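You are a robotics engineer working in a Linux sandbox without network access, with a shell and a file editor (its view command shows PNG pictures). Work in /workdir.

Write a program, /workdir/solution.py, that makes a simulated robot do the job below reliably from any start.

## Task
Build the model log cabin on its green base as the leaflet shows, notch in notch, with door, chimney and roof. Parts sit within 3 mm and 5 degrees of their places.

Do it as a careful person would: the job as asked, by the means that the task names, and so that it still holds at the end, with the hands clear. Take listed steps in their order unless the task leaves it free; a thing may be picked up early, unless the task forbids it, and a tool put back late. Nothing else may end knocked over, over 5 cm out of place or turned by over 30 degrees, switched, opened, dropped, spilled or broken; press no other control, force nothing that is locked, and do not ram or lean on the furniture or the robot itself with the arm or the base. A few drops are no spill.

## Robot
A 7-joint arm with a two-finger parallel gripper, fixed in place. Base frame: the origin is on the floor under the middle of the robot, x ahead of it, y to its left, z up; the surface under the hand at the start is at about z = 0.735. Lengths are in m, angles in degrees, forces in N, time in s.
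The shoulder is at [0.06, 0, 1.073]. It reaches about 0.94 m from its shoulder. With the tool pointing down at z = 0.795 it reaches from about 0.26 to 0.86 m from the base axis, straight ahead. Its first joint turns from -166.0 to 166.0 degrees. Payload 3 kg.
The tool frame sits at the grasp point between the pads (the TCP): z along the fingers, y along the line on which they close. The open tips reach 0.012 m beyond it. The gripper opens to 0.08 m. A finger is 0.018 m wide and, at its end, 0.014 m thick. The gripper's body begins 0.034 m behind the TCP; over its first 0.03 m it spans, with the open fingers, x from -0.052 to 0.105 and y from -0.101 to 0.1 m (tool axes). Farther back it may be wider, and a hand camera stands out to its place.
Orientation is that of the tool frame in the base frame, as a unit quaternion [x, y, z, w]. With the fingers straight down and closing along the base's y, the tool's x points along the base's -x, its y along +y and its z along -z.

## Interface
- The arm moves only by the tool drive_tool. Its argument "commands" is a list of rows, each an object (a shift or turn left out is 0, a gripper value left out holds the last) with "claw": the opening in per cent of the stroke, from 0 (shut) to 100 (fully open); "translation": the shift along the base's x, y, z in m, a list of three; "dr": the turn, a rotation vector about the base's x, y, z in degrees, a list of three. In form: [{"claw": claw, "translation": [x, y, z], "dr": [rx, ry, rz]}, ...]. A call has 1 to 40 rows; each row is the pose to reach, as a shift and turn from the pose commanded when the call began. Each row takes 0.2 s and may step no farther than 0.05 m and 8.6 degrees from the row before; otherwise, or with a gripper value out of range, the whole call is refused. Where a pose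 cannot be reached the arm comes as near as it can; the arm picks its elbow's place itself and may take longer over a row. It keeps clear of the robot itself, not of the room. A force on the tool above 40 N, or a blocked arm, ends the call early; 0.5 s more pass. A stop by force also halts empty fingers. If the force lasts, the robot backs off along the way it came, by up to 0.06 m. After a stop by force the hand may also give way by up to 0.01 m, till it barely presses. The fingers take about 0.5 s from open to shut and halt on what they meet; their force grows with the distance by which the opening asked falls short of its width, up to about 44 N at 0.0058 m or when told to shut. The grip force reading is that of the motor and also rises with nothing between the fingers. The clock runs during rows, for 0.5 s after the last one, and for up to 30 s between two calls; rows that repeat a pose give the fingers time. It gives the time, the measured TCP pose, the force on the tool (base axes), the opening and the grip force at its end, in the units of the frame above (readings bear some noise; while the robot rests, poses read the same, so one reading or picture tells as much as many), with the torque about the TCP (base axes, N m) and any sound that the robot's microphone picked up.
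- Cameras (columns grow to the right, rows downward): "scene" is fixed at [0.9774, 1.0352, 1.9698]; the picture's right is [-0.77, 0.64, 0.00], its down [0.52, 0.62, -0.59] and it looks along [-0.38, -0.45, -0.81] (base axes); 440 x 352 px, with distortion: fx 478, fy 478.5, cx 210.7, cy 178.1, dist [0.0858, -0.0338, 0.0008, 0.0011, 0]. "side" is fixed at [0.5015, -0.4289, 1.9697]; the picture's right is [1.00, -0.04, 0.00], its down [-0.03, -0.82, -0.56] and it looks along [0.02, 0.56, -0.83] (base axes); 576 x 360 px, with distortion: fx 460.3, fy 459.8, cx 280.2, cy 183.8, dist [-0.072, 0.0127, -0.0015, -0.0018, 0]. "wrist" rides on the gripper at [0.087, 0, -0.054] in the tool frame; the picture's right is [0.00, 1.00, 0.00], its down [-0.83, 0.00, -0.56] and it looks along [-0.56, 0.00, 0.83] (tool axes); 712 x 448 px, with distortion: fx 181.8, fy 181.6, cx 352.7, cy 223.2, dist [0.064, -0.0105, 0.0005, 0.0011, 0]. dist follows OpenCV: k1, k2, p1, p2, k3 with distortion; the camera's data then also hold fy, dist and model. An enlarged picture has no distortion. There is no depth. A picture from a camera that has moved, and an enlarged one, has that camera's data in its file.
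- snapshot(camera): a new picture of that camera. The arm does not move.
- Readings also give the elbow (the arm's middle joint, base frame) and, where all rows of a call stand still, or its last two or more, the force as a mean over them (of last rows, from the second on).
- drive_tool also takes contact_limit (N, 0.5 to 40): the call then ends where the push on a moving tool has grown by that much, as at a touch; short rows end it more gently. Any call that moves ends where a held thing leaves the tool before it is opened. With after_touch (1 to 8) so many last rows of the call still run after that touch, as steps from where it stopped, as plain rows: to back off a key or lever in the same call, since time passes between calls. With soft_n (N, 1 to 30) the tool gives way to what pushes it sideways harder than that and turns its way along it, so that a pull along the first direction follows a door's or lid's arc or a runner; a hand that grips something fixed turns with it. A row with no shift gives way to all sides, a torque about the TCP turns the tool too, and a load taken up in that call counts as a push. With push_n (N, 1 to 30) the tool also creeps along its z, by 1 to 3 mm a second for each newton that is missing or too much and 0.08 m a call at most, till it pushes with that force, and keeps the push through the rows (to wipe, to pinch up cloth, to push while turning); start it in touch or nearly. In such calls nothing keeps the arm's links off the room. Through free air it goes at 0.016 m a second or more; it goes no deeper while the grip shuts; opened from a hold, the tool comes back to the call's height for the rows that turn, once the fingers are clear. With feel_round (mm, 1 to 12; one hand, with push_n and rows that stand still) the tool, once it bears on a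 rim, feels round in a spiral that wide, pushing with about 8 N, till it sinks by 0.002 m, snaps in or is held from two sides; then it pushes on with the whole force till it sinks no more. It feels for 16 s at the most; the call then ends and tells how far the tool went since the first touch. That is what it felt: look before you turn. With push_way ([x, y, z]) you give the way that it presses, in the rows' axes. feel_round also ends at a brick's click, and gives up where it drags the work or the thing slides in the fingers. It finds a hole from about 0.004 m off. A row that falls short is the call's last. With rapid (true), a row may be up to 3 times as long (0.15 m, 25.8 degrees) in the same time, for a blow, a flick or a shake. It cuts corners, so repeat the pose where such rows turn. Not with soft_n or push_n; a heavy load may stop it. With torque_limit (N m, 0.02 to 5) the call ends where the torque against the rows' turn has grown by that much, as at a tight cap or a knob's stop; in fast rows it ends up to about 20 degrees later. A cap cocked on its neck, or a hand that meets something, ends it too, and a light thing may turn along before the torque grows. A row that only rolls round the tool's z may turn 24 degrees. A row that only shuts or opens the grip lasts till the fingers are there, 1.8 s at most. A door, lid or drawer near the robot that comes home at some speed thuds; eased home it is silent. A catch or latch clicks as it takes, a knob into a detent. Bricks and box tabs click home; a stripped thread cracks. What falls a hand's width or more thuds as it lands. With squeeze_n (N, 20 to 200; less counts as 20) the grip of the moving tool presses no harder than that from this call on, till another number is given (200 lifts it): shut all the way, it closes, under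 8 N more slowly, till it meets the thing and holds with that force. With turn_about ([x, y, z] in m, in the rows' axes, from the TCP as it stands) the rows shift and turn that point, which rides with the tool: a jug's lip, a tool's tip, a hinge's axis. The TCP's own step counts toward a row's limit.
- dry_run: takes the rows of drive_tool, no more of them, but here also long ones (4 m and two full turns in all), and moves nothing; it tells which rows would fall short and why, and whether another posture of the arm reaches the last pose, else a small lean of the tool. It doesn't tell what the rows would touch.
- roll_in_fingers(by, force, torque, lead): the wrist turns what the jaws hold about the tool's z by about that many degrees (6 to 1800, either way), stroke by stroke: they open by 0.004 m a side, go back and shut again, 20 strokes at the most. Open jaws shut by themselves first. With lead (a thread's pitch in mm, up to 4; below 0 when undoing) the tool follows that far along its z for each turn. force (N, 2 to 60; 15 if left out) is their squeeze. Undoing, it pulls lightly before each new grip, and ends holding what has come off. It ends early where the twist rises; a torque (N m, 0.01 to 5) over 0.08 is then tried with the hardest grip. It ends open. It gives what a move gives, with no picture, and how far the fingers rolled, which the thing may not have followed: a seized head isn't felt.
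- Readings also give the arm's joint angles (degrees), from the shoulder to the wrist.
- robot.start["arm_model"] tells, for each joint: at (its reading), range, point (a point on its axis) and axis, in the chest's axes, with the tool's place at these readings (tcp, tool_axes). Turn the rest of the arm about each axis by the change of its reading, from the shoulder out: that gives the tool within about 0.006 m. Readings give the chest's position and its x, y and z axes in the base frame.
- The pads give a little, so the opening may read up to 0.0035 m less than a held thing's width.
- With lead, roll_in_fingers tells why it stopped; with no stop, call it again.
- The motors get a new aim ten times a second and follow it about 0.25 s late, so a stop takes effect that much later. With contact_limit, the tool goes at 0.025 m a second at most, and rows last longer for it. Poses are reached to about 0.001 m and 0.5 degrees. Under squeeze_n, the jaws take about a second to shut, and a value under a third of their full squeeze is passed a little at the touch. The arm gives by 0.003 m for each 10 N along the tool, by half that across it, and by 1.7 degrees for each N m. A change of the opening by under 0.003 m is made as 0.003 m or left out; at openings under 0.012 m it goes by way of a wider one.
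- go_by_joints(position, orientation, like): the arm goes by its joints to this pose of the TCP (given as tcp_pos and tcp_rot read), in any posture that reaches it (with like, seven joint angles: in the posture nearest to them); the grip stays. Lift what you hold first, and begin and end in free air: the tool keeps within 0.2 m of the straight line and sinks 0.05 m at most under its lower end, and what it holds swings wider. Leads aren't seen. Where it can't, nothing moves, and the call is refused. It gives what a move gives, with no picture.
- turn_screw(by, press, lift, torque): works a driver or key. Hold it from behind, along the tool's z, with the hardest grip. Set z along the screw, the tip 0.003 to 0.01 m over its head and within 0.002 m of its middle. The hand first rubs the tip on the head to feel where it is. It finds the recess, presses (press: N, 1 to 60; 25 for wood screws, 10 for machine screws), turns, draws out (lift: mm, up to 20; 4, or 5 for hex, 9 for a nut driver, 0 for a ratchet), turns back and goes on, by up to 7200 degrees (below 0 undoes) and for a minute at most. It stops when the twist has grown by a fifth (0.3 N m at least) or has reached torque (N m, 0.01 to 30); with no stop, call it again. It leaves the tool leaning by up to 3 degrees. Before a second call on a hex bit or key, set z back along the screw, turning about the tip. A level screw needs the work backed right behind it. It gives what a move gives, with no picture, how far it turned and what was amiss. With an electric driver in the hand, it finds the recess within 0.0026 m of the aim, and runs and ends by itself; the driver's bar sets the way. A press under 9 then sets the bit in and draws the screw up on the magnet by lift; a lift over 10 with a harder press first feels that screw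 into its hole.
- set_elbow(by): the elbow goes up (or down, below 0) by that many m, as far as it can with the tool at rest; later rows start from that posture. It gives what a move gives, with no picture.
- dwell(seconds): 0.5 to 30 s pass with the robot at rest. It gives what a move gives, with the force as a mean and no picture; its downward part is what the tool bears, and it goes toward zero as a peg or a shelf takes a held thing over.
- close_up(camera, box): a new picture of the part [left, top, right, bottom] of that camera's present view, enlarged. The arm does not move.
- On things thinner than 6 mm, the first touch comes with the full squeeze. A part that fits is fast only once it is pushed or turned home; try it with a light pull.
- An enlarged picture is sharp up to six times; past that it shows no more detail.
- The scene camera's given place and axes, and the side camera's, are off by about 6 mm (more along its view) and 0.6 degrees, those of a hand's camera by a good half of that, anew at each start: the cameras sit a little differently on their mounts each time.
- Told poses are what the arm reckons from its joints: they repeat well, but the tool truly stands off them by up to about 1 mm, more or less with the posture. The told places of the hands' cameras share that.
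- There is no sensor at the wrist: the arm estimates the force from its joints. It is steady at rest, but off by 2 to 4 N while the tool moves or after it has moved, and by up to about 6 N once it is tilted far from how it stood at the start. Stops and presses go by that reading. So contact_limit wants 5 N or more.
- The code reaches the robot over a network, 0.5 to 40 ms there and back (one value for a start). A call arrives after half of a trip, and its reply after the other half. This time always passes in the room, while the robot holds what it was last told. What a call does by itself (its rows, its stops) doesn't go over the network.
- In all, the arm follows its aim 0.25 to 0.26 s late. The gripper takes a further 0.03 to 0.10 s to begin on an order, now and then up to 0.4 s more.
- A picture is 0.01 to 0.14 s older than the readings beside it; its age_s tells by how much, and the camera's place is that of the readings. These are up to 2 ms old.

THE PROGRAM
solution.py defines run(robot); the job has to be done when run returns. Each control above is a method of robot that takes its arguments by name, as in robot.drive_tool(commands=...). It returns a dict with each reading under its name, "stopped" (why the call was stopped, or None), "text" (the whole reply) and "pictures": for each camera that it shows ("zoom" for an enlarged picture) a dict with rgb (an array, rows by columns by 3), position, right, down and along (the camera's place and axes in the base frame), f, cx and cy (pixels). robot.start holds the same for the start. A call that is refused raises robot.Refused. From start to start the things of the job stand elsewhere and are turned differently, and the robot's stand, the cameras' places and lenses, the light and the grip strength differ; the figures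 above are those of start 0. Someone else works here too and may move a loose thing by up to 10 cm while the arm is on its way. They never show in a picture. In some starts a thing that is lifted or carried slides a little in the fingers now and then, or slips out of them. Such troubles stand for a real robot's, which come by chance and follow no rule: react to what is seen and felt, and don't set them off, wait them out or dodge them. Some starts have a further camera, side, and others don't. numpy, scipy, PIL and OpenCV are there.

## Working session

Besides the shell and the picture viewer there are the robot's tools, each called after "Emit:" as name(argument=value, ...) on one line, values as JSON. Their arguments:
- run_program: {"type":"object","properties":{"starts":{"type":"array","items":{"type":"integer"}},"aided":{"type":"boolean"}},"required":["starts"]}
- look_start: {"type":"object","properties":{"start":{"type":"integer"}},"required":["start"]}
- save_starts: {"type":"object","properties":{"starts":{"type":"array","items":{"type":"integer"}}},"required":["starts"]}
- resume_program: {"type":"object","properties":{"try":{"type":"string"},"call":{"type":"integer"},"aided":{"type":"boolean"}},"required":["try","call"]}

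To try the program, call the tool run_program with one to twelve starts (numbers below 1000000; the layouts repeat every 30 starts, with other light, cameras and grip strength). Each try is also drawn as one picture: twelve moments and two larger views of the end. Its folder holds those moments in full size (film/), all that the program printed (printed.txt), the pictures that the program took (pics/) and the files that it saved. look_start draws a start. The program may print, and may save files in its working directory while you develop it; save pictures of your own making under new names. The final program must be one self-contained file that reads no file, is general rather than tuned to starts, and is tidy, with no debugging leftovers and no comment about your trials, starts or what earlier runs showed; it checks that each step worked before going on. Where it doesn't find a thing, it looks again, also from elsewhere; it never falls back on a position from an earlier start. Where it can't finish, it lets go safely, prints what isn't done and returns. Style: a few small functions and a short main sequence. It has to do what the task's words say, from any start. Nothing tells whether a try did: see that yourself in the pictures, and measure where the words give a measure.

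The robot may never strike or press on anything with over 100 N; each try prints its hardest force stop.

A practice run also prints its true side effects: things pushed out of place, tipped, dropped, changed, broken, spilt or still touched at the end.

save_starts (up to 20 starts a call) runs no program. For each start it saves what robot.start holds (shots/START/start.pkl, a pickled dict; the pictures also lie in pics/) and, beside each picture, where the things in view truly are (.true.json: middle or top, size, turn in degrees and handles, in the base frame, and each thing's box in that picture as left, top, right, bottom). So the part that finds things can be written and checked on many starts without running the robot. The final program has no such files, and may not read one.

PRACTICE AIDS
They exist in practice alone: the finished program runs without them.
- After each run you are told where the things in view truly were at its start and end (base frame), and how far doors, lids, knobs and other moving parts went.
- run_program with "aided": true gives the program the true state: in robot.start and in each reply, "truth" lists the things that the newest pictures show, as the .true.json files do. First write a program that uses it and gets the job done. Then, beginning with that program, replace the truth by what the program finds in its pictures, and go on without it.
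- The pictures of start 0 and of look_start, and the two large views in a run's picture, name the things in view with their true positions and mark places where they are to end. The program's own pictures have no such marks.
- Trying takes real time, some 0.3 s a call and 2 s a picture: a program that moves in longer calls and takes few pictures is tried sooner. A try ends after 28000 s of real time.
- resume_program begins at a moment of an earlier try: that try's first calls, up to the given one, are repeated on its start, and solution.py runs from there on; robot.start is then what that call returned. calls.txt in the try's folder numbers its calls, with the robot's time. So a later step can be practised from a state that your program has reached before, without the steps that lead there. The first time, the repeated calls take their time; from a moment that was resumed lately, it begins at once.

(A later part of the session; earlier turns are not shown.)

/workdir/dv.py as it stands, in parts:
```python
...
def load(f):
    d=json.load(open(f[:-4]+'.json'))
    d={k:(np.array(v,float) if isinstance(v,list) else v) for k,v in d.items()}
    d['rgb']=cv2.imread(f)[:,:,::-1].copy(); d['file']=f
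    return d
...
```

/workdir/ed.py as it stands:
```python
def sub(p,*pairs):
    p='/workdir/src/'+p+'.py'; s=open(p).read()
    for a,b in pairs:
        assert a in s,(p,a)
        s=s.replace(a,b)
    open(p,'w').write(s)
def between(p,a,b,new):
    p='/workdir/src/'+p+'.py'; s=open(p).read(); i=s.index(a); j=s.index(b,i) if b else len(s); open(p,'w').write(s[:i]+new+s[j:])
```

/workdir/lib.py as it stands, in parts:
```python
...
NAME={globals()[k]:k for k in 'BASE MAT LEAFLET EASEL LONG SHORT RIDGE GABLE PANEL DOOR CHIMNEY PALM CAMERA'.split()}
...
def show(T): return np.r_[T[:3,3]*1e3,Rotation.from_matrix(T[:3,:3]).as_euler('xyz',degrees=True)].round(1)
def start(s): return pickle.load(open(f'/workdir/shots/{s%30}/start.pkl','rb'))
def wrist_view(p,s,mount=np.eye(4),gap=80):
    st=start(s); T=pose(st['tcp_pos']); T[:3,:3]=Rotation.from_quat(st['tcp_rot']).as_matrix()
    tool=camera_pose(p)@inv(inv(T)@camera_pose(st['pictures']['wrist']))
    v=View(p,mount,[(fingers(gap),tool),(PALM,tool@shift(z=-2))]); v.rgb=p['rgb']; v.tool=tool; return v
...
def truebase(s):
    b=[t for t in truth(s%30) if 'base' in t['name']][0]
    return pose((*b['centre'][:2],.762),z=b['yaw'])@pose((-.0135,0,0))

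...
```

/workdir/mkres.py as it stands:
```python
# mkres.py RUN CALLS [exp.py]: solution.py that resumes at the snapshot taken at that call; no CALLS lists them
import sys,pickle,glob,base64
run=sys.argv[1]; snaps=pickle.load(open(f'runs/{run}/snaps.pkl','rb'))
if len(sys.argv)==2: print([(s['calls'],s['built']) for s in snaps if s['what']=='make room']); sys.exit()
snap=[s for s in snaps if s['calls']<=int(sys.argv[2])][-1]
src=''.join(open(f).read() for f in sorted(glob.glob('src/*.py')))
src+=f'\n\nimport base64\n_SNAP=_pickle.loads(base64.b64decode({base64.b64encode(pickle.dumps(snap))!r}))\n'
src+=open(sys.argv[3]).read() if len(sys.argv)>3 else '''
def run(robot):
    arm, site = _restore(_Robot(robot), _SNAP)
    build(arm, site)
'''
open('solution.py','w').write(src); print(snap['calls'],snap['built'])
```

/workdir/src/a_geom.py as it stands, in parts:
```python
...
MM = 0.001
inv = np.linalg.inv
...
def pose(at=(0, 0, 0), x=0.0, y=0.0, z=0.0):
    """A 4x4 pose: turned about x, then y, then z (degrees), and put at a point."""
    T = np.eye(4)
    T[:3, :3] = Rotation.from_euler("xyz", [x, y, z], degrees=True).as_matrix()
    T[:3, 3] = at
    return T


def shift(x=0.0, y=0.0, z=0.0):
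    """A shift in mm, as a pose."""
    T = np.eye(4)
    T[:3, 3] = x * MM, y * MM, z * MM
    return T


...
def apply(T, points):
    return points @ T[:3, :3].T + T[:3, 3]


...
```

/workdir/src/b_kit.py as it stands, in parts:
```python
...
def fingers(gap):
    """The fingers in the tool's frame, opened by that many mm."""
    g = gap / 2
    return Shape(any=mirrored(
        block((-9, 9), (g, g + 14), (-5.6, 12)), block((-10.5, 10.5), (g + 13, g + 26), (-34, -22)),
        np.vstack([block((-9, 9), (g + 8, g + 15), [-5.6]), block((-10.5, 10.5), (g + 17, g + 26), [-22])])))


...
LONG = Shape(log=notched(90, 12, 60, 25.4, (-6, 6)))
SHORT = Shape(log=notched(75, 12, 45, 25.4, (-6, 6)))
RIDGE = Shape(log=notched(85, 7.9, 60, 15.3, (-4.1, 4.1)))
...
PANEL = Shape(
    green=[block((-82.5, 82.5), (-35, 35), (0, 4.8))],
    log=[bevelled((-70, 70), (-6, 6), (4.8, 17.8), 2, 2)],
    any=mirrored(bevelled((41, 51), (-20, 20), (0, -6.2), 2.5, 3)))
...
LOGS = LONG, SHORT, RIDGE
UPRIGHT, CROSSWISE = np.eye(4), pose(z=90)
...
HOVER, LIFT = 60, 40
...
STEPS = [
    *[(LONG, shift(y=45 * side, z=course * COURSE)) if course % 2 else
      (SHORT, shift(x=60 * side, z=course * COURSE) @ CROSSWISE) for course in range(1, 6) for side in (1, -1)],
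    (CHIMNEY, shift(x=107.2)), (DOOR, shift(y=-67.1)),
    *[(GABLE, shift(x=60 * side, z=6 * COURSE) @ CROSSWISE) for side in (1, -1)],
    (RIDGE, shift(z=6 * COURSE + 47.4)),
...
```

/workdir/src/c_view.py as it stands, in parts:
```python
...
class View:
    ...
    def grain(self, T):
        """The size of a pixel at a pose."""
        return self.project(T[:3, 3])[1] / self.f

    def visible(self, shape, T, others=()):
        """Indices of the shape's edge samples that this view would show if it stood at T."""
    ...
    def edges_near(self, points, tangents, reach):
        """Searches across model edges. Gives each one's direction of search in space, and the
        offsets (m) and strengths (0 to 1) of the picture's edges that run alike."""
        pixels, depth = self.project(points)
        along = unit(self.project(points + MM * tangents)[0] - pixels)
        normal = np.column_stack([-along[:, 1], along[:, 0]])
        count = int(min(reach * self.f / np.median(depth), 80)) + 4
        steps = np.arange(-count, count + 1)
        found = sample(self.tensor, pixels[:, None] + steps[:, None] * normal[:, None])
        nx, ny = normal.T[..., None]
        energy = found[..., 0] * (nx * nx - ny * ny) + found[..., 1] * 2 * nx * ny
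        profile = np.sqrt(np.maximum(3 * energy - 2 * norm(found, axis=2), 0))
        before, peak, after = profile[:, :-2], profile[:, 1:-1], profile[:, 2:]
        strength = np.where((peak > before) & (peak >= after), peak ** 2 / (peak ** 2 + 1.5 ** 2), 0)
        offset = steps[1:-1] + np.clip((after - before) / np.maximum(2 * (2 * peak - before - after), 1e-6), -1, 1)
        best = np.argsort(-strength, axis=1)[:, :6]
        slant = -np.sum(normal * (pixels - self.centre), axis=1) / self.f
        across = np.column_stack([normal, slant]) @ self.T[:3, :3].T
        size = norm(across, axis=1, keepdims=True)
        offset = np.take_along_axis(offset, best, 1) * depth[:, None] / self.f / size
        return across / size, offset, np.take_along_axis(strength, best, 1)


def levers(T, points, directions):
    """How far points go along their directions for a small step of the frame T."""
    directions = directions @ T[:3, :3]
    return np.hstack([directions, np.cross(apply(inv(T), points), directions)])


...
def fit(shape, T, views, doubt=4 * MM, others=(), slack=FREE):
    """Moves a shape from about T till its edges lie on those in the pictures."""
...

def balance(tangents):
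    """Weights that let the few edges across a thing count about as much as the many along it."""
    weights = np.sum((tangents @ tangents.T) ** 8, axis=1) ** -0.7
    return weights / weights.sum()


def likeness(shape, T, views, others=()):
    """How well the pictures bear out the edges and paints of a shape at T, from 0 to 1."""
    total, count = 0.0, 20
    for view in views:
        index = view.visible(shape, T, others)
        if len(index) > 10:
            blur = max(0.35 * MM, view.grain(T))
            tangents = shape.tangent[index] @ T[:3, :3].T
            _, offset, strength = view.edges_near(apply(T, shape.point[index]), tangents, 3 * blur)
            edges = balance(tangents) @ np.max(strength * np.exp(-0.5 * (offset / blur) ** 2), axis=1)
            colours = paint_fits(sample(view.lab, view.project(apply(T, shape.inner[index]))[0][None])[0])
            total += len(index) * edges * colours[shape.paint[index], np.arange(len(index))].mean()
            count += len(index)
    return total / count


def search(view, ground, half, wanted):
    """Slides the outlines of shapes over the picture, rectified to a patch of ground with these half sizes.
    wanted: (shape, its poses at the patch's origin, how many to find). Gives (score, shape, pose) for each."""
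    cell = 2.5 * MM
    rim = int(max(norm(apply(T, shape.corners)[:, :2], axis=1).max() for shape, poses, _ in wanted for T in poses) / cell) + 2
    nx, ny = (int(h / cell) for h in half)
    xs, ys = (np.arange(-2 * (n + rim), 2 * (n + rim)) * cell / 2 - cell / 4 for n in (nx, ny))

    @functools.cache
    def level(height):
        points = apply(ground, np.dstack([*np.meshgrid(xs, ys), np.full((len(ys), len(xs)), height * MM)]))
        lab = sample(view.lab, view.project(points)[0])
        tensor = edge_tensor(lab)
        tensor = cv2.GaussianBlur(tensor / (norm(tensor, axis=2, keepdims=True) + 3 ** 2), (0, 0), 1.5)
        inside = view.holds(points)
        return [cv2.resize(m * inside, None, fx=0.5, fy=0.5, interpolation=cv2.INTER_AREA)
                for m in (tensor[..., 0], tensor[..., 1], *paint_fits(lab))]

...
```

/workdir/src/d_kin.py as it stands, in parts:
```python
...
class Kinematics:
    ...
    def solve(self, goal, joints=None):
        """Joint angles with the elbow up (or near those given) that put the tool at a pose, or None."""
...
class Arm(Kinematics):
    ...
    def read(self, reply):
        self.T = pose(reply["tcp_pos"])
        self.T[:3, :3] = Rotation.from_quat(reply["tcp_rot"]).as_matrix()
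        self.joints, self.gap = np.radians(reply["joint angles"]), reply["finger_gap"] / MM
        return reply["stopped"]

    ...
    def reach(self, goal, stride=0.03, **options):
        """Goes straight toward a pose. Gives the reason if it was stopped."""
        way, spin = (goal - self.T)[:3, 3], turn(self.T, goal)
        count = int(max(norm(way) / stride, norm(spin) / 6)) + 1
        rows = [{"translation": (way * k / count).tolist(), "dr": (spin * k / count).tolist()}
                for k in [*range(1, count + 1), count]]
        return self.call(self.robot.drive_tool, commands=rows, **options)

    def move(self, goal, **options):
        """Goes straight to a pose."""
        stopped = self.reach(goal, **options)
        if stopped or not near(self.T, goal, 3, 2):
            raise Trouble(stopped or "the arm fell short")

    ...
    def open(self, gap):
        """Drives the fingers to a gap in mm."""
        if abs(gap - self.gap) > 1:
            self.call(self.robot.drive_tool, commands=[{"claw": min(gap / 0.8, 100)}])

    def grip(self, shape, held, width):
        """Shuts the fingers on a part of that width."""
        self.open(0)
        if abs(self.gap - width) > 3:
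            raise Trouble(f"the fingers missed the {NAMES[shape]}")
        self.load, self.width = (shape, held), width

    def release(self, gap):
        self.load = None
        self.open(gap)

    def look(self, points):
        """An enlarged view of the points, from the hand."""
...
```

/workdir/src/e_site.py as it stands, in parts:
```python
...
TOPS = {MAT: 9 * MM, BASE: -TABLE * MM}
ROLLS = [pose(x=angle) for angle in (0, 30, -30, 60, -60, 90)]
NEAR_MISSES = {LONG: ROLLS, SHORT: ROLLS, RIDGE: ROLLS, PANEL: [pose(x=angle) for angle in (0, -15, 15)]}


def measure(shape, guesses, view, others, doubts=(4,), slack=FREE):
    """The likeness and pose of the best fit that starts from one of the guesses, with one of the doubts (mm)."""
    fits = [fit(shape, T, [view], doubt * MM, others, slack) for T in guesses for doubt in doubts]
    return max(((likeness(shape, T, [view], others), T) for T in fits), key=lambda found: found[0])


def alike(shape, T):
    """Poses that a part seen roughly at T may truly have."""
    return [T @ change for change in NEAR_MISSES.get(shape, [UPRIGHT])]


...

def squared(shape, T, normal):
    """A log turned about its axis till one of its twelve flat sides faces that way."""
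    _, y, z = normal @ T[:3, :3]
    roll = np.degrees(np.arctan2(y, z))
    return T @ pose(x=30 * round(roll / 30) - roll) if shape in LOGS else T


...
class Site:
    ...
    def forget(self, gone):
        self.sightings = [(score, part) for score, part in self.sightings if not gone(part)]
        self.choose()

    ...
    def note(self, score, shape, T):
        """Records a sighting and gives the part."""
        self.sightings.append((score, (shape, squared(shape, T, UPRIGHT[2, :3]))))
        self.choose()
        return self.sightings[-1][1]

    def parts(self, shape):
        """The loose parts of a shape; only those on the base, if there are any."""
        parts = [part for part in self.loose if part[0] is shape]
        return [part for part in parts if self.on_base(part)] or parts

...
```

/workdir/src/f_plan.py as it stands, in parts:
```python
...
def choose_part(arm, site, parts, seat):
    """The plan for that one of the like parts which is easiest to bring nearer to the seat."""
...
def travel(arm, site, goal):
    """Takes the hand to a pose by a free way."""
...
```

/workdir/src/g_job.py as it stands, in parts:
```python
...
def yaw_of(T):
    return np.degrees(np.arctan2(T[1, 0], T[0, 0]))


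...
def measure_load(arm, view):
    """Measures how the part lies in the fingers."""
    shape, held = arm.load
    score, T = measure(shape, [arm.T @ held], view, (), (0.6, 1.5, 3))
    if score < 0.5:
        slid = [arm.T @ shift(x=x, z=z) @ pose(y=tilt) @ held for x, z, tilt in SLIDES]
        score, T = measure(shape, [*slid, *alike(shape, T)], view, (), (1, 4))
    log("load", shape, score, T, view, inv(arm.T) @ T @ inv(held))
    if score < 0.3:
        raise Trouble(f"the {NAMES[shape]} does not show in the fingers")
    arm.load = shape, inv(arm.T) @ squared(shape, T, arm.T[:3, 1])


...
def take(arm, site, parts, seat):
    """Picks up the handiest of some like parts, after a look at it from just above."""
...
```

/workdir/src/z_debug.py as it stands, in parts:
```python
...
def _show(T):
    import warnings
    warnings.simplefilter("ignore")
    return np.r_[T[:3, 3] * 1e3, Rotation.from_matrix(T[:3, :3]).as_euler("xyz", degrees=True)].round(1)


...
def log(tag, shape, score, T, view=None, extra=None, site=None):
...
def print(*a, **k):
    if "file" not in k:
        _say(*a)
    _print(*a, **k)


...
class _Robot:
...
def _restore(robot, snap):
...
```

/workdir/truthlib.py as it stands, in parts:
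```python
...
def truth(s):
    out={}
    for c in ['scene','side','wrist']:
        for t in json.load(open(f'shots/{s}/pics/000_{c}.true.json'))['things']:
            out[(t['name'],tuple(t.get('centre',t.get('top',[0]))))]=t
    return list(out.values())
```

View /workdir/tmp/ov.png

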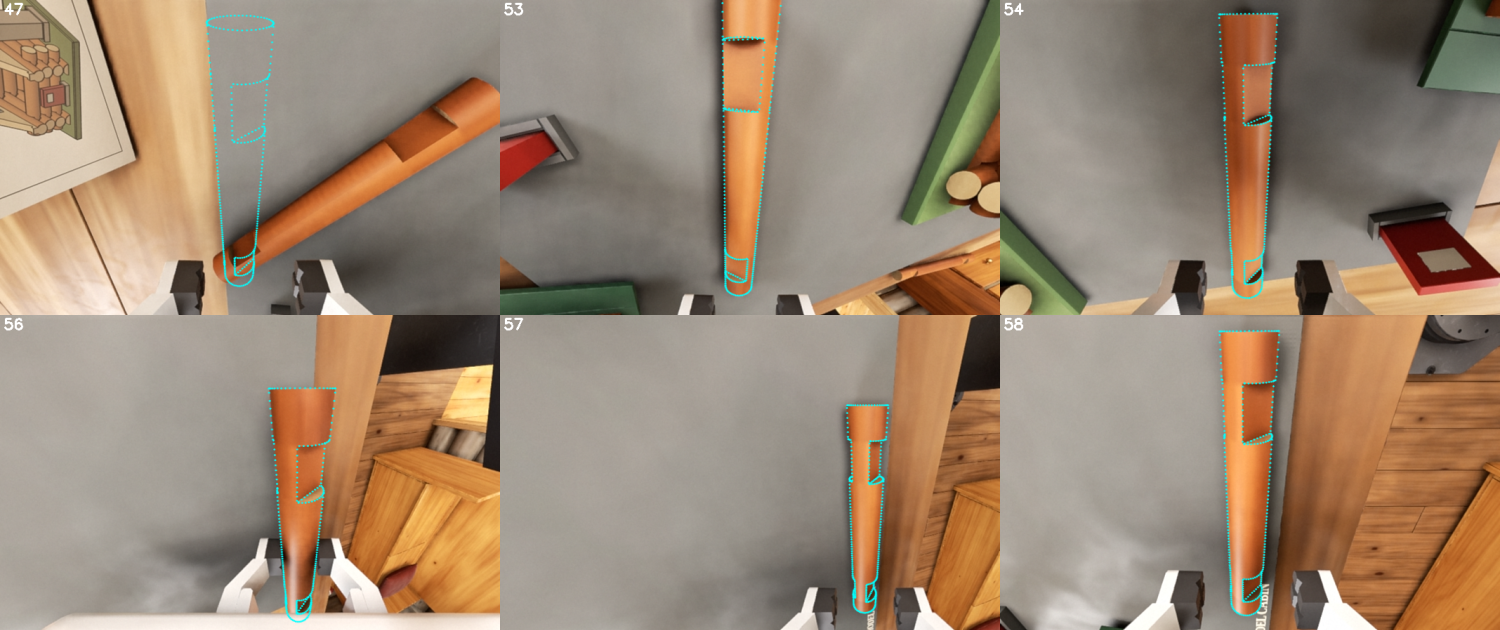

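```bash
cd /workdir && cat > e1.py <<'EOF'
from ed import *
sub('c_view',('''def levers(T, points''','''    def support(self, shape, T, index):
        """How well the picture bears out each of these edge samples, from 0 to 1."""
        blur = max(0.35 * MM, self.grain(T))
        _, offset, strength = self.edges_near(apply(T, shape.point[index]), shape.tangent[index] @ T[:3, :3].T, 3 * blur)
        return np.max(strength * np.exp(-0.5 * (offset / blur) ** 2), axis=1)


def levers(T, points'''),
('''np.take_along_axis(strength, best, 1)


    def support''','''np.take_along_axis(strength, best, 1)

    def support'''),
('''            blur = max(0.35 * MM, view.grain(T))
            tangents = shape.tangent[index] @ T[:3, :3].T
            _, offset, strength = view.edges_near(apply(T, shape.point[index]), tangents, 3 * blur)
            edges = balance(tangents) @ np.max(strength * np.exp(-0.5 * (offset / blur) ** 2), axis=1)
''','''            edges = balance(shape.tangent[index]) @ view.support(shape, T, index)
'''),
('''def balance(tangents):''','''def fit_roll(log, T, view, rolls):
    """Turns a log about its axis, by one of the rolls, till the creases in its notches lie on edges in the picture."""
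    def merit(roll):
        index = view.visible(log, T @ pose(x=roll))
        index = index[abs(log.tangent[index, 0]) < 0.5]
        if len(index) < 10:
            return 0
        found, crease = view.support(log, T @ pose(x=roll), index), abs(log.tangent[index, 1]) > 0.999
        return found[crease].sum() / (crease.sum() + 10) + found.mean() - min(abs(roll), 20) / 400
    return T @ pose(x=max(rolls, key=merit))


def balance(tangents):'''))
sub('e_site',('''    fits = [fit(shape, T, [view], doubt * MM, others, slack) for T in guesses for doubt in doubts]
    return max(((likeness(shape, T, [view], others), T) for T in fits), key=lambda found: found[0])
''','''    fits = [fit(shape, T, [view], doubt * MM, others, slack) for T in guesses for doubt in doubts]
    score, T = max(((likeness(shape, T, [view], others), T) for T in fits), key=lambda found: found[0])
    if shape in LOGS and score > 0.15:
        T = fit(shape, fit_roll(shape, T, view, range(-90, 90, 5)), [view], MM, others, slack)
        T = fit_roll(shape, T, view, range(-14, 15, 2))
        score = likeness(shape, T, [view], others)
    return score, T
'''))
EOF
python e1.py; cat > t23.py <<'EOF'
exec(open('lib.py').read())
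data=pickle.load(open('tmp/rolldata.pkl','rb')); rng=np.random.default_rng(0)
def true(run,m):
    if run=='017_start0' and m>=26: return 30
    if run=='017_start10' and m>=33: return 30
    if run=='017_start12' and (m>=47): return None
    return 0
E=[];t0=time.time()
for run,s,tag,k,T,m,VT,f in data:
    if run[:3] not in('016','017') or true(run,m) is None: continue
    v=wrist_view(load(f),s,gap=22 if tag=='load' else 36); v.T=VT; shape=globals()[k]
    T0=T@pose(x=np.degrees(np.arctan2(T[2,1],T[2,2]))*-1)
    if T0[2,2]<0: T0=T0@pose(x=180)
    T0=T0@pose(x=true(run,m)); row=[]
    for err in (0,rng.choice([-60,-30,30,60,90])):
        sc,F=measure(shape,[shift(*rng.normal(0,.7,3))@T0@pose(x=err)],v,(),(1.5,4)); e=(show(inv(T0)@F)[3]+90)%180-90; row+=[e,sc]
    E.append(row)
    if max(abs(row[0]),abs(row[2]))>6: print(run,tag,k,m,err,np.round(row,2))
E=np.array(E); print(len(E),time.time()-t0,np.median(E,0),np.percentile(abs(E),90,0))
EOF
python t23.py
```

```text
016_start0 load LONG 57 -60 [-8.9  0.6 -8.9  0.6]
016_start0 load LONG 59 30 [7.   0.62 7.   0.62]
016_start16 load LONG 49 30 [-13.1    0.54 -13.6    0.54]
016_start16 sight RIDGE 81 90 [61.6   0.4   3.6   0.44]
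017_start1 seated RIDGE 39 90 [ -8.4    0.58 -14.6    0.6 ]
017_start1 load SHORT 47 -30 [-7.7   0.65 -7.7   0.65]
017_start12 sight LONG 17 -30 [-3.4   0.76 -7.    0.76]
017_start12 load LONG 19 30 [ 2.7   0.59 26.    0.57]
233 48.63685369491577 [0.2        0.64184138 0.2        0.64015833] [2.6        0.72264261 2.3        0.72296155]
```

```bash
cd /workdir && cat > e2.py <<'EOF'
from ed import *
between('e_site','def squared(','@functools.cache\ndef resting_poses','')
sub('e_site',('(shape, squared(shape, T, UPRIGHT[2, :3]))','(shape, T)'),
('''ROLLS = [pose(x=angle) for angle in (0, 30, -30, 60, -60, 90)]
NEAR_MISSES = {LONG: ROLLS, SHORT: ROLLS, RIDGE: ROLLS, PANEL: [pose(x=angle) for angle in (0, -15, 15)]}
''',''),
('''    return [T @ change for change in NEAR_MISSES.get(shape, [UPRIGHT])]''','''    return [T @ pose(x=tilt) for tilt in ((0, -15, 15) if shape is PANEL else (0,))]'''))
sub('g_job',('inv(arm.T) @ squared(shape, T, arm.T[:3, 1])','inv(arm.T) @ T'))
EOF
python e2.py; cat > exp.py <<'EOF'
def run(robot):
    arm, site = _restore(_Robot(robot), _SNAP)
    for shape, steps in ((LONG, (6, 12, 18, 24, 10, 16, 28, 20, 12, -26, -33, -20, -15)), (RIDGE, (8, 16, 24, 12, 20, 30, 14, -25))):
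        part = min(site.parts(shape), key=lambda p: (inv(site.base) @ p[1])[1, 3])
        take(arm, site, [part], None)
        r = shape.high[1]
        place = site.base @ shift(-360, -110 if shape is LONG else -40, -18) @ pose((0, 0, r))
        if shape is LONG: place = site.base @ shift(-330, -150, -18) @ pose((0, 0, r)) @ pose(z=0)
        place = site.base @ shift(-228, -150 if shape is LONG else -190, -18) @ pose((0, 0, r)) if shape is LONG else site.base @ shift(12, -160, -18) @ pose((0, 0, r))
        for a in steps:
            axis = apply(arm.load[1], np.zeros(3))
            tool = place @ pose(x=a) @ pose(x=180) @ pose(-axis)
            travel(arm, site, shift(z=20) @ tool)
            measure_load(arm, arm.look(apply(arm.T @ arm.load[1], shape.corners)))
            arm.reach(shift(z=5) @ tool)
            arm.reach(shift(z=-1) @ tool, stride=0.002, contact_limit=6)
            T = arm.T @ arm.load[1]
            arm.release(40)
            arm.move(arm.T @ shift(z=-40))
            arm.move(place @ pose(x=180) @ shift(z=-64))
            score, seen = measure(shape, [T], arm.look(apply(T, shape.corners)), (), (1.5, 4, 8))
            tool = pose(seen[:3, 3]) @ pose(z=yaw_of(place)) @ pose(x=180) @ shift(z=-4 if shape is LONG else -8)
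            arm.move(tool)
            arm.grip(shape, inv(tool) @ seen, 23 if shape is LONG else 15)
            gap = arm.gap
            arm.move(shift(z=25) @ arm.T)
            print("let go", _show(inv(place) @ T)[[1, 2, 3]], "rests", _show(inv(place) @ seen)[[1, 2, 3]], round(score, 2), "gap", gap)
        arm.reach(shift(z=-25) @ arm.T); arm.release(40); arm.move(shift(z=80) @ arm.T)
EOF
python mkres.py 017_start0; python mkres.py 017_start0 29 exp.py; sed -n 27,32p runs/017_start0/calls.txt | cut -c1-120
```

```text
[(29, 0), (49, 1), (69, 2), (88, 3)]
29 0
27 38.2 s drive_tool
28 41.8 s drive_tool
29 43.1 s drive_tool
30 74.2 s drive_tool
31 76.6 s go_by_joints
32 77.5 s drive_tool
```

```bash
cd /workdir && cat > exp.py <<'EOF'
def run(robot):
    arm, site = _restore(_Robot(robot), _SNAP)
    for shape, steps in ((LONG, (8, 14, 18, 22, 26, 10, 18, 26, -14, -20, -26)), (RIDGE, (8, 14, 20, 26, 12, -20))):
        part = min(site.parts(shape), key=lambda p: (inv(site.base) @ p[1])[1, 3])
        r = shape.high[1]
        place = site.base @ (shift(-228, -168, -18) if shape is LONG else shift(12, -160, -18)) @ pose((0, 0, r))
        arm.open(44)
        travel(arm, site, place @ pose(x=180) @ shift(z=-64))
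        T = part[1]
        for a in steps + (0,):
            score, seen = measure(shape, [T], arm.look(apply(T, shape.corners)), (), (1.5, 4, 8))
            tool = pose(seen[:3, 3]) @ pose(z=yaw_of(place)) @ pose(x=180) @ shift(z=-9)
            arm.move(tool)
            arm.grip(shape, inv(tool) @ seen, 23 if shape is LONG else 15)
            print("let go", _show(inv(place) @ T)[[1, 2, 3]], "rests", _show(inv(place) @ seen)[[1, 2, 3]], round(score, 2), "gap", arm.gap)
            arm.move(shift(z=25) @ arm.T)
            tool = place @ pose(x=a) @ pose(x=180) @ pose(-arm.load[1][:3, 3])
            arm.move(shift(z=20) @ tool)
            measure_load(arm, arm.look(apply(arm.T @ arm.load[1], shape.corners)))
            low = apply(tool, fingers(round(arm.width + 6)).corners)[:, 2].min() - (place[2, 3] - r)
            arm.reach(shift(z=max(0, -low / MM + 0.5)) @ tool, contact_limit=8)
            T = arm.T @ arm.load[1]
            arm.release(arm.width + 6)
            arm.move(arm.T @ shift(z=-40))
            arm.open(44)
            arm.move(place @ pose(x=180) @ shift(z=-64))
EOF
python mkres.py 017_start0 29 exp.py
```

```text
29 0
```

Emit:
resume_program(try="017_start0", call=29, aided=true)

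```text
start 0: the program crashed; ended at 73 s after 31 calls; force stops 0; side effects: none; picture: runs/018_start0/film.png
truly, at the start (base frame, m): model cabin base middle [0.541, 0.418, 0.759], turned -45.0 degrees; long toy log middle [0.25, 0.469, 0.756], turned -45.0 degrees; long toy log middle [0.285, 0.504, 0.756], turned -45.0 degrees; short toy log middle [0.589, 0.13, 0.756], turned -45.0 degrees; short toy log middle [0.624, 0.165, 0.756], turned -45.0 degrees; long toy log middle [0.32, 0.54, 0.756], turned -45.0 degrees; long toy log middle [0.356, 0.575, 0.756], turned -45.0 degrees; short toy log middle [0.66, 0.2, 0.756], turned -45.0 degrees; short toy log middle [0.695, 0.236, 0.756], turned -45.0 degrees; long toy log middle [0.391, 0.61, 0.756], turned -45.0 degrees; long toy log middle [0.348, 0.802, 0.752], turned -80.0 degrees; toy gable middle [0.73, 0.271, 0.775], turned -45.0 degrees; toy roof panel middle [0.177, 0.723, 0.752], turned 125.0 degrees; toy gable middle [0.766, 0.306, 0.775], turned -45.0 degrees; toy roof panel middle [0.725, 0.05, 0.756], turned -128.0 degrees; toy ridge pole middle [0.426, 0.306, 0.752], turned -45.0 degrees
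truly, at the end (base frame, m): model cabin base middle [0.541, 0.418, 0.759], turned -45.0 degrees; long toy log middle [0.282, 0.502, 0.756], turned -45.0 degrees; long toy log middle [0.299, 0.518, 0.756], turned -45.0 degrees; short toy log middle [0.589, 0.13, 0.756], turned -45.0 degrees; short toy log middle [0.624, 0.165, 0.756], turned -45.0 degrees; long toy log middle [0.32, 0.54, 0.756], turned -45.0 degrees; long toy log middle [0.356, 0.575, 0.756], turned -45.0 degrees; short toy log middle [0.66, 0.2, 0.756], turned -45.0 degrees; short toy log middle [0.695, 0.236, 0.756], turned -45.0 degrees; long toy log middle [0.391, 0.61, 0.756], turned -45.0 degrees; long toy log middle [0.348, 0.802, 0.752], turned -80.0 degrees; toy gable middle [0.73, 0.271, 0.775], turned -45.0 degrees; toy roof panel middle [0.177, 0.723, 0.752], turned 125.0 degrees; toy gable middle [0.766, 0.306, 0.775], turned -45.0 degrees; toy roof panel middle [0.725, 0.05, 0.756], turned -128.0 degrees; toy ridge pole middle [0.426, 0.306, 0.752], turned -45.0 degrees
let go [-2.   0.7 -0. ] rests [-2.  -0.5  2.2] 0.73 gap 22.0
let go [-0.2  1.1  8.1] rests [-3.7 -0.2 26.4] 0.72 gap 22.0
let go [ 0.8 -0.3 38.2] rests [ 1.6  0.  36.9] 0.71 gap 22.0
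Traceback (most recent call last):
  File "solution.py", line 1394, in run
    arm.move(shift(z=20) @ tool)
    ~~~~~~~~^^^^^^^^^^^^^^^^^^^^
  File "solution.py", line 623, in move
    stopped = self.reach(goal, **options)
  File "solution.py", line 619, in reach
    return self.call(self.robot.drive_tool, commands=rows, **options)
           ~~~~~~~~~^^^^^^^^^^^^^^^^^^^^^^^^^^^^^^^^^^^^^^^^^^^^^^^^^
  File "solution.py", line 610, in call
    raise Trouble(f"the {NAMES[shape]} slipped out of the fingers")
<run_path>.Trouble: the long log slipped out of the fingers
```

```bash
cd /workdir; cat t15.py; python mkres.py 017_start12 | cut -c1-200; sed -n 258,268p runs/017_start12/calls.txt
```

```text
exec(open('lib.py').read())
class R: pass
for s in sys.argv[1:]:
    B,fx,lo=getsite(s); S=Site(B); S.fixtures=[(globals()[a],b) for a,b in fx]; s=int(s)
    for a,b in lo: S.note(1,globals()[a],b)
    r=R(); r.start=start(s); arm=Arm(r); print('==',s)
    lean=lambda T: round(np.degrees(np.arccos(-T[2,2])))
    for shape,seat in STEPS:
        t0=time.time()
        for part in in_the_way(S,shape,seat):
            plan=choose_part(arm,S,[part],None); S.forget(lambda p:p is plan.part); arm.load=part[0],inv(plan.grip); arm.width=plan.width
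            goal=choose_goal(arm,S,None); S.note(1,part[0],goal); print('room',len(S.built),NAME[part[0]],show(inv(B)@part[1]),show(inv(B)@goal),f'{time.time()-t0:.1f}s')
        if not S.parts(shape): print('!!! missing',NAME[shape]); S.built+=(len(S.built),); continue
        for n in range(6):
            t0=time.time()
            try: plan=choose_part(arm,S,S.parts(shape),seat)
            except Trouble as e: print('!!!',NAME[shape],e,[show(inv(B)@p[1]) for p in S.loose if p[0] is shape]); S.forget(lambda p:p is [q for q in S.loose if q[0] is shape][0]); break
            S.forget(lambda p:p is plan.part); arm.load=shape,inv(plan.grip); arm.gap=plan.width-.6; arm.width=plan.width
            try: goal=choose_goal(arm,S,seat)
            except Trouble as e: print('!!!',e); break
            direct=norm((goal-B@seat)[:3,3])<.02
            arm.T=shift(z=LIFT)@plan.tool; arm.joints=arm.solve(arm.T)
            try: up,c=find_route(arm,S,shift(z=25)@goal@plan.grip); route=(round((up-arm.T)[2,3]*1e3),len(c))
            except Trouble as e: route='NO ROUTE'
            if not direct or lean(plan.tool)>5 or time.time()-t0>4 or route=='NO ROUTE' or len(sys.argv)==2: print(NAME[shape],show(inv(B)@plan.part[1]),'lean',lean(plan.tool),lean(goal@plan.grip),plan.gap,show(plan.grip),'' if direct else show(inv(B)@goal),route,f'{time.time()-t0:.1f}s')
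            if direct: break
            S.note(1,shape,S.grounded(shape,goal,type('V',(),{'T':shift(z=9999)@goal})))
        S.built+=(len(S.built),)
[(28, 0), (61, 1), (82, 2), (101, 3), (123, 4), (144, 5), (162, 6), (180, 7), (203, 8), (233, 9)]
258 397.2 s close_up
259 399.6 s drive_tool
260 401.1 s drive_tool
261 402.1 s drive_tool
262 403.4 s drive_tool
263 404.6 s drive_tool
264 406.8 s go_by_joints
265 406.8 s close_up
266 413.7 s drive_tool
267 414.8 s drive_tool
268 415.8 s drive_tool
```

```bash
cd /workdir && cat > t24.py <<'EOF'
exec(open('lib.py').read())
class R: pass
snap=pickle.load(open('runs/017_start12/snaps.pkl','rb'))[-1]
r=R(); r.start=start(12); arm,site=_restore(r,snap); _say=lambda *a:None
B=site.base
site.forget(lambda p:p[0] is LONG)
L=pickle.load(open('runs/017_start12/log.pkl','rb')); T=L[-1][2]
T=T@pose(x=-60+46.7)
part=site.note(1,LONG,T); print([(NAME[p[0]],show(inv(B)@p[1])) for p in site.loose])
plan=choose_part(arm,site,[part],STEPS[9][1]); print(plan.cost,show(inv(B)@plan.tool),show(plan.grip))
g=plan.tool@shift(z=-HOVER); j=arm.solve(plan.tool); print(np.degrees(j).round(),arm.solve(g),np.degrees(arm.solve(g,j)).round(),np.degrees(arm.limits.T).round())
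EOF
python t24.py
```

```text
[('LONG', array([-240.9, -174.6,   -5.7,  -60. ,    0.4, -179.9])), ('CHIMNEY', array([422.7,  69.9, -18.7,  -0.2,  -0. , 165. ])), ('DOOR', array([-379.8,   50.6,  -18.6,   -1.3,    0.5,    0.9])), ('GABLE', array([252.6,  29. ,  -6.5,   0.9,   0.3,   0.1])), ('GABLE', array([252.4,  80.4,  -6.6,   3.3,  -0.1,  -0.4])), ('PANEL', array([-458.2,  -51.9,  -16.1,    1. ,    6. ,  162.1])), ('PANEL', array([440.6, -96.5, -16.4,   0.7,  -5.6, 161.7])), ('RIDGE', array([642.3, 187.3, -19.5,  60. ,   0.6,  89.4]))]
3.3650449294108102 [-322.3 -191.8    3.6  179.2  -60.    90.8] [ 81.4  -0.   19.7 180.    0.  -90. ]
[ 148.   80.  -55.  129.   16.  -23. -105.] [ 2.78250508  1.34525106 -1.03281015  2.42441074  0.14692262 -0.37561314 -1.67676974] [ 156.   73.  -52.  137.   29.  -23. -118.] [[-161.  -96. -161.   34. -161.  -30. -206.]
 [ 161.   96.  161.  171.  161.  176.  116.]]
```

```bash
cd /workdir && head -20 runs/017_start12/log.txt | cut -c1-110; python - <<'EOF'
exec(open('/workdir/lib.py').read())
B=truebase(12)
for t in truth(12): print(t['name'][:14], (apply(inv(B),np.array(t['centre']))*1e3).round(), round(t['yaw']+45), end='; ')
EOF
```

```text
c27   ! drive_tool stopped in row 9: the force on the tool changed by as much as was aske [-1.6, -0.8, -0.1] 0
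c28     long log 0.57 [-228.4 -119.    -5.9   -0.    -0.3   -0.1]
c28     long log 0.63 [-228.   -19.3   -4.8   -0.     1.1    0.3]
c28     long log 0.6 [-228.2   31.    -5.9   -0.    -0.1   -0.1]
c28     long log 0.57 [-227.9   80.7   -4.7   -0.     1.1    0.5]
c28     roof panel 0.61 [-457.9  -50.9  -15.3    1.     6.   162.1]
c28     door 0.7 [-379.6   51.7  -17.8   -1.3    0.5    0.9]
c28     roof panel 0.54 [440.9 -95.5 -15.6   0.7  -5.6 161.7]
c28     short log 0.58 [219.9 -21.   -5.3  -0.    0.8   0.7]
c28     ridge pole 0.35 [642.6 188.3 -18.7  60.    0.6  89.4]
c28     gable 0.7 [252.8  30.   -5.7   0.9   0.3   0.1]
c28     gable 0.61 [252.7  81.4  -5.8   3.3  -0.1  -0.4]
c28     chimney 0.74 [422.9  70.9 -17.9  -0.2  -0.  165. ]
c28     long log 0.61 [-204.3 -217.5  -14.5    0.    -0.4  176.4]
c28     long log 0.53 [-228.   -68.6   -6.   -30.    -0.    -0.1]
c28     short log 0.58 [ 250.1 -169.5   -4.7   -0.     1.2    0. ]
c28     short log 0.55 [250.  -69.6  -4.4 -60.    1.5   0.2]
c28     short log 0.55 [ 250.  -119.5   -5.1   -0.     0.8    0.1]
c28 setup  0 [530.9 498.  762.2   0.    0.  -45. ] [-3.2  2.8 -8.6 -0.1 -0.1  0.3] 
c32 sight long log 0.75 [-227.6   30.5   -6.3    1.8    0.1    0. ]  pic11
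model cabin ba [14.  0. -3.] 0; long toy log [-205. -218.  -15.] -3; long toy log [-228. -120.   -6.] 0; short toy log [ 252. -170.   -6.] 0; short toy log [ 252. -121.   -6.] 0; long toy log [-228.  -71.   -6.] 0; long toy log [-228.  -20.   -6.] 0; short toy log [252. -70.  -6.] 0; short toy log [219. -21.  -6.] 0; long toy log [-228.   30.   -6.] 0; long toy log [-228.   79.   -6.] 0; toy gable [251.  30.  13.] 0; toy roof panel [-459.  -52.  -10.] -18; toy gable [252.  80.  13.] 0; toy roof panel [440. -95. -10.] 162; toy ridge pole [  23. -235.  -19.] 166; 
```

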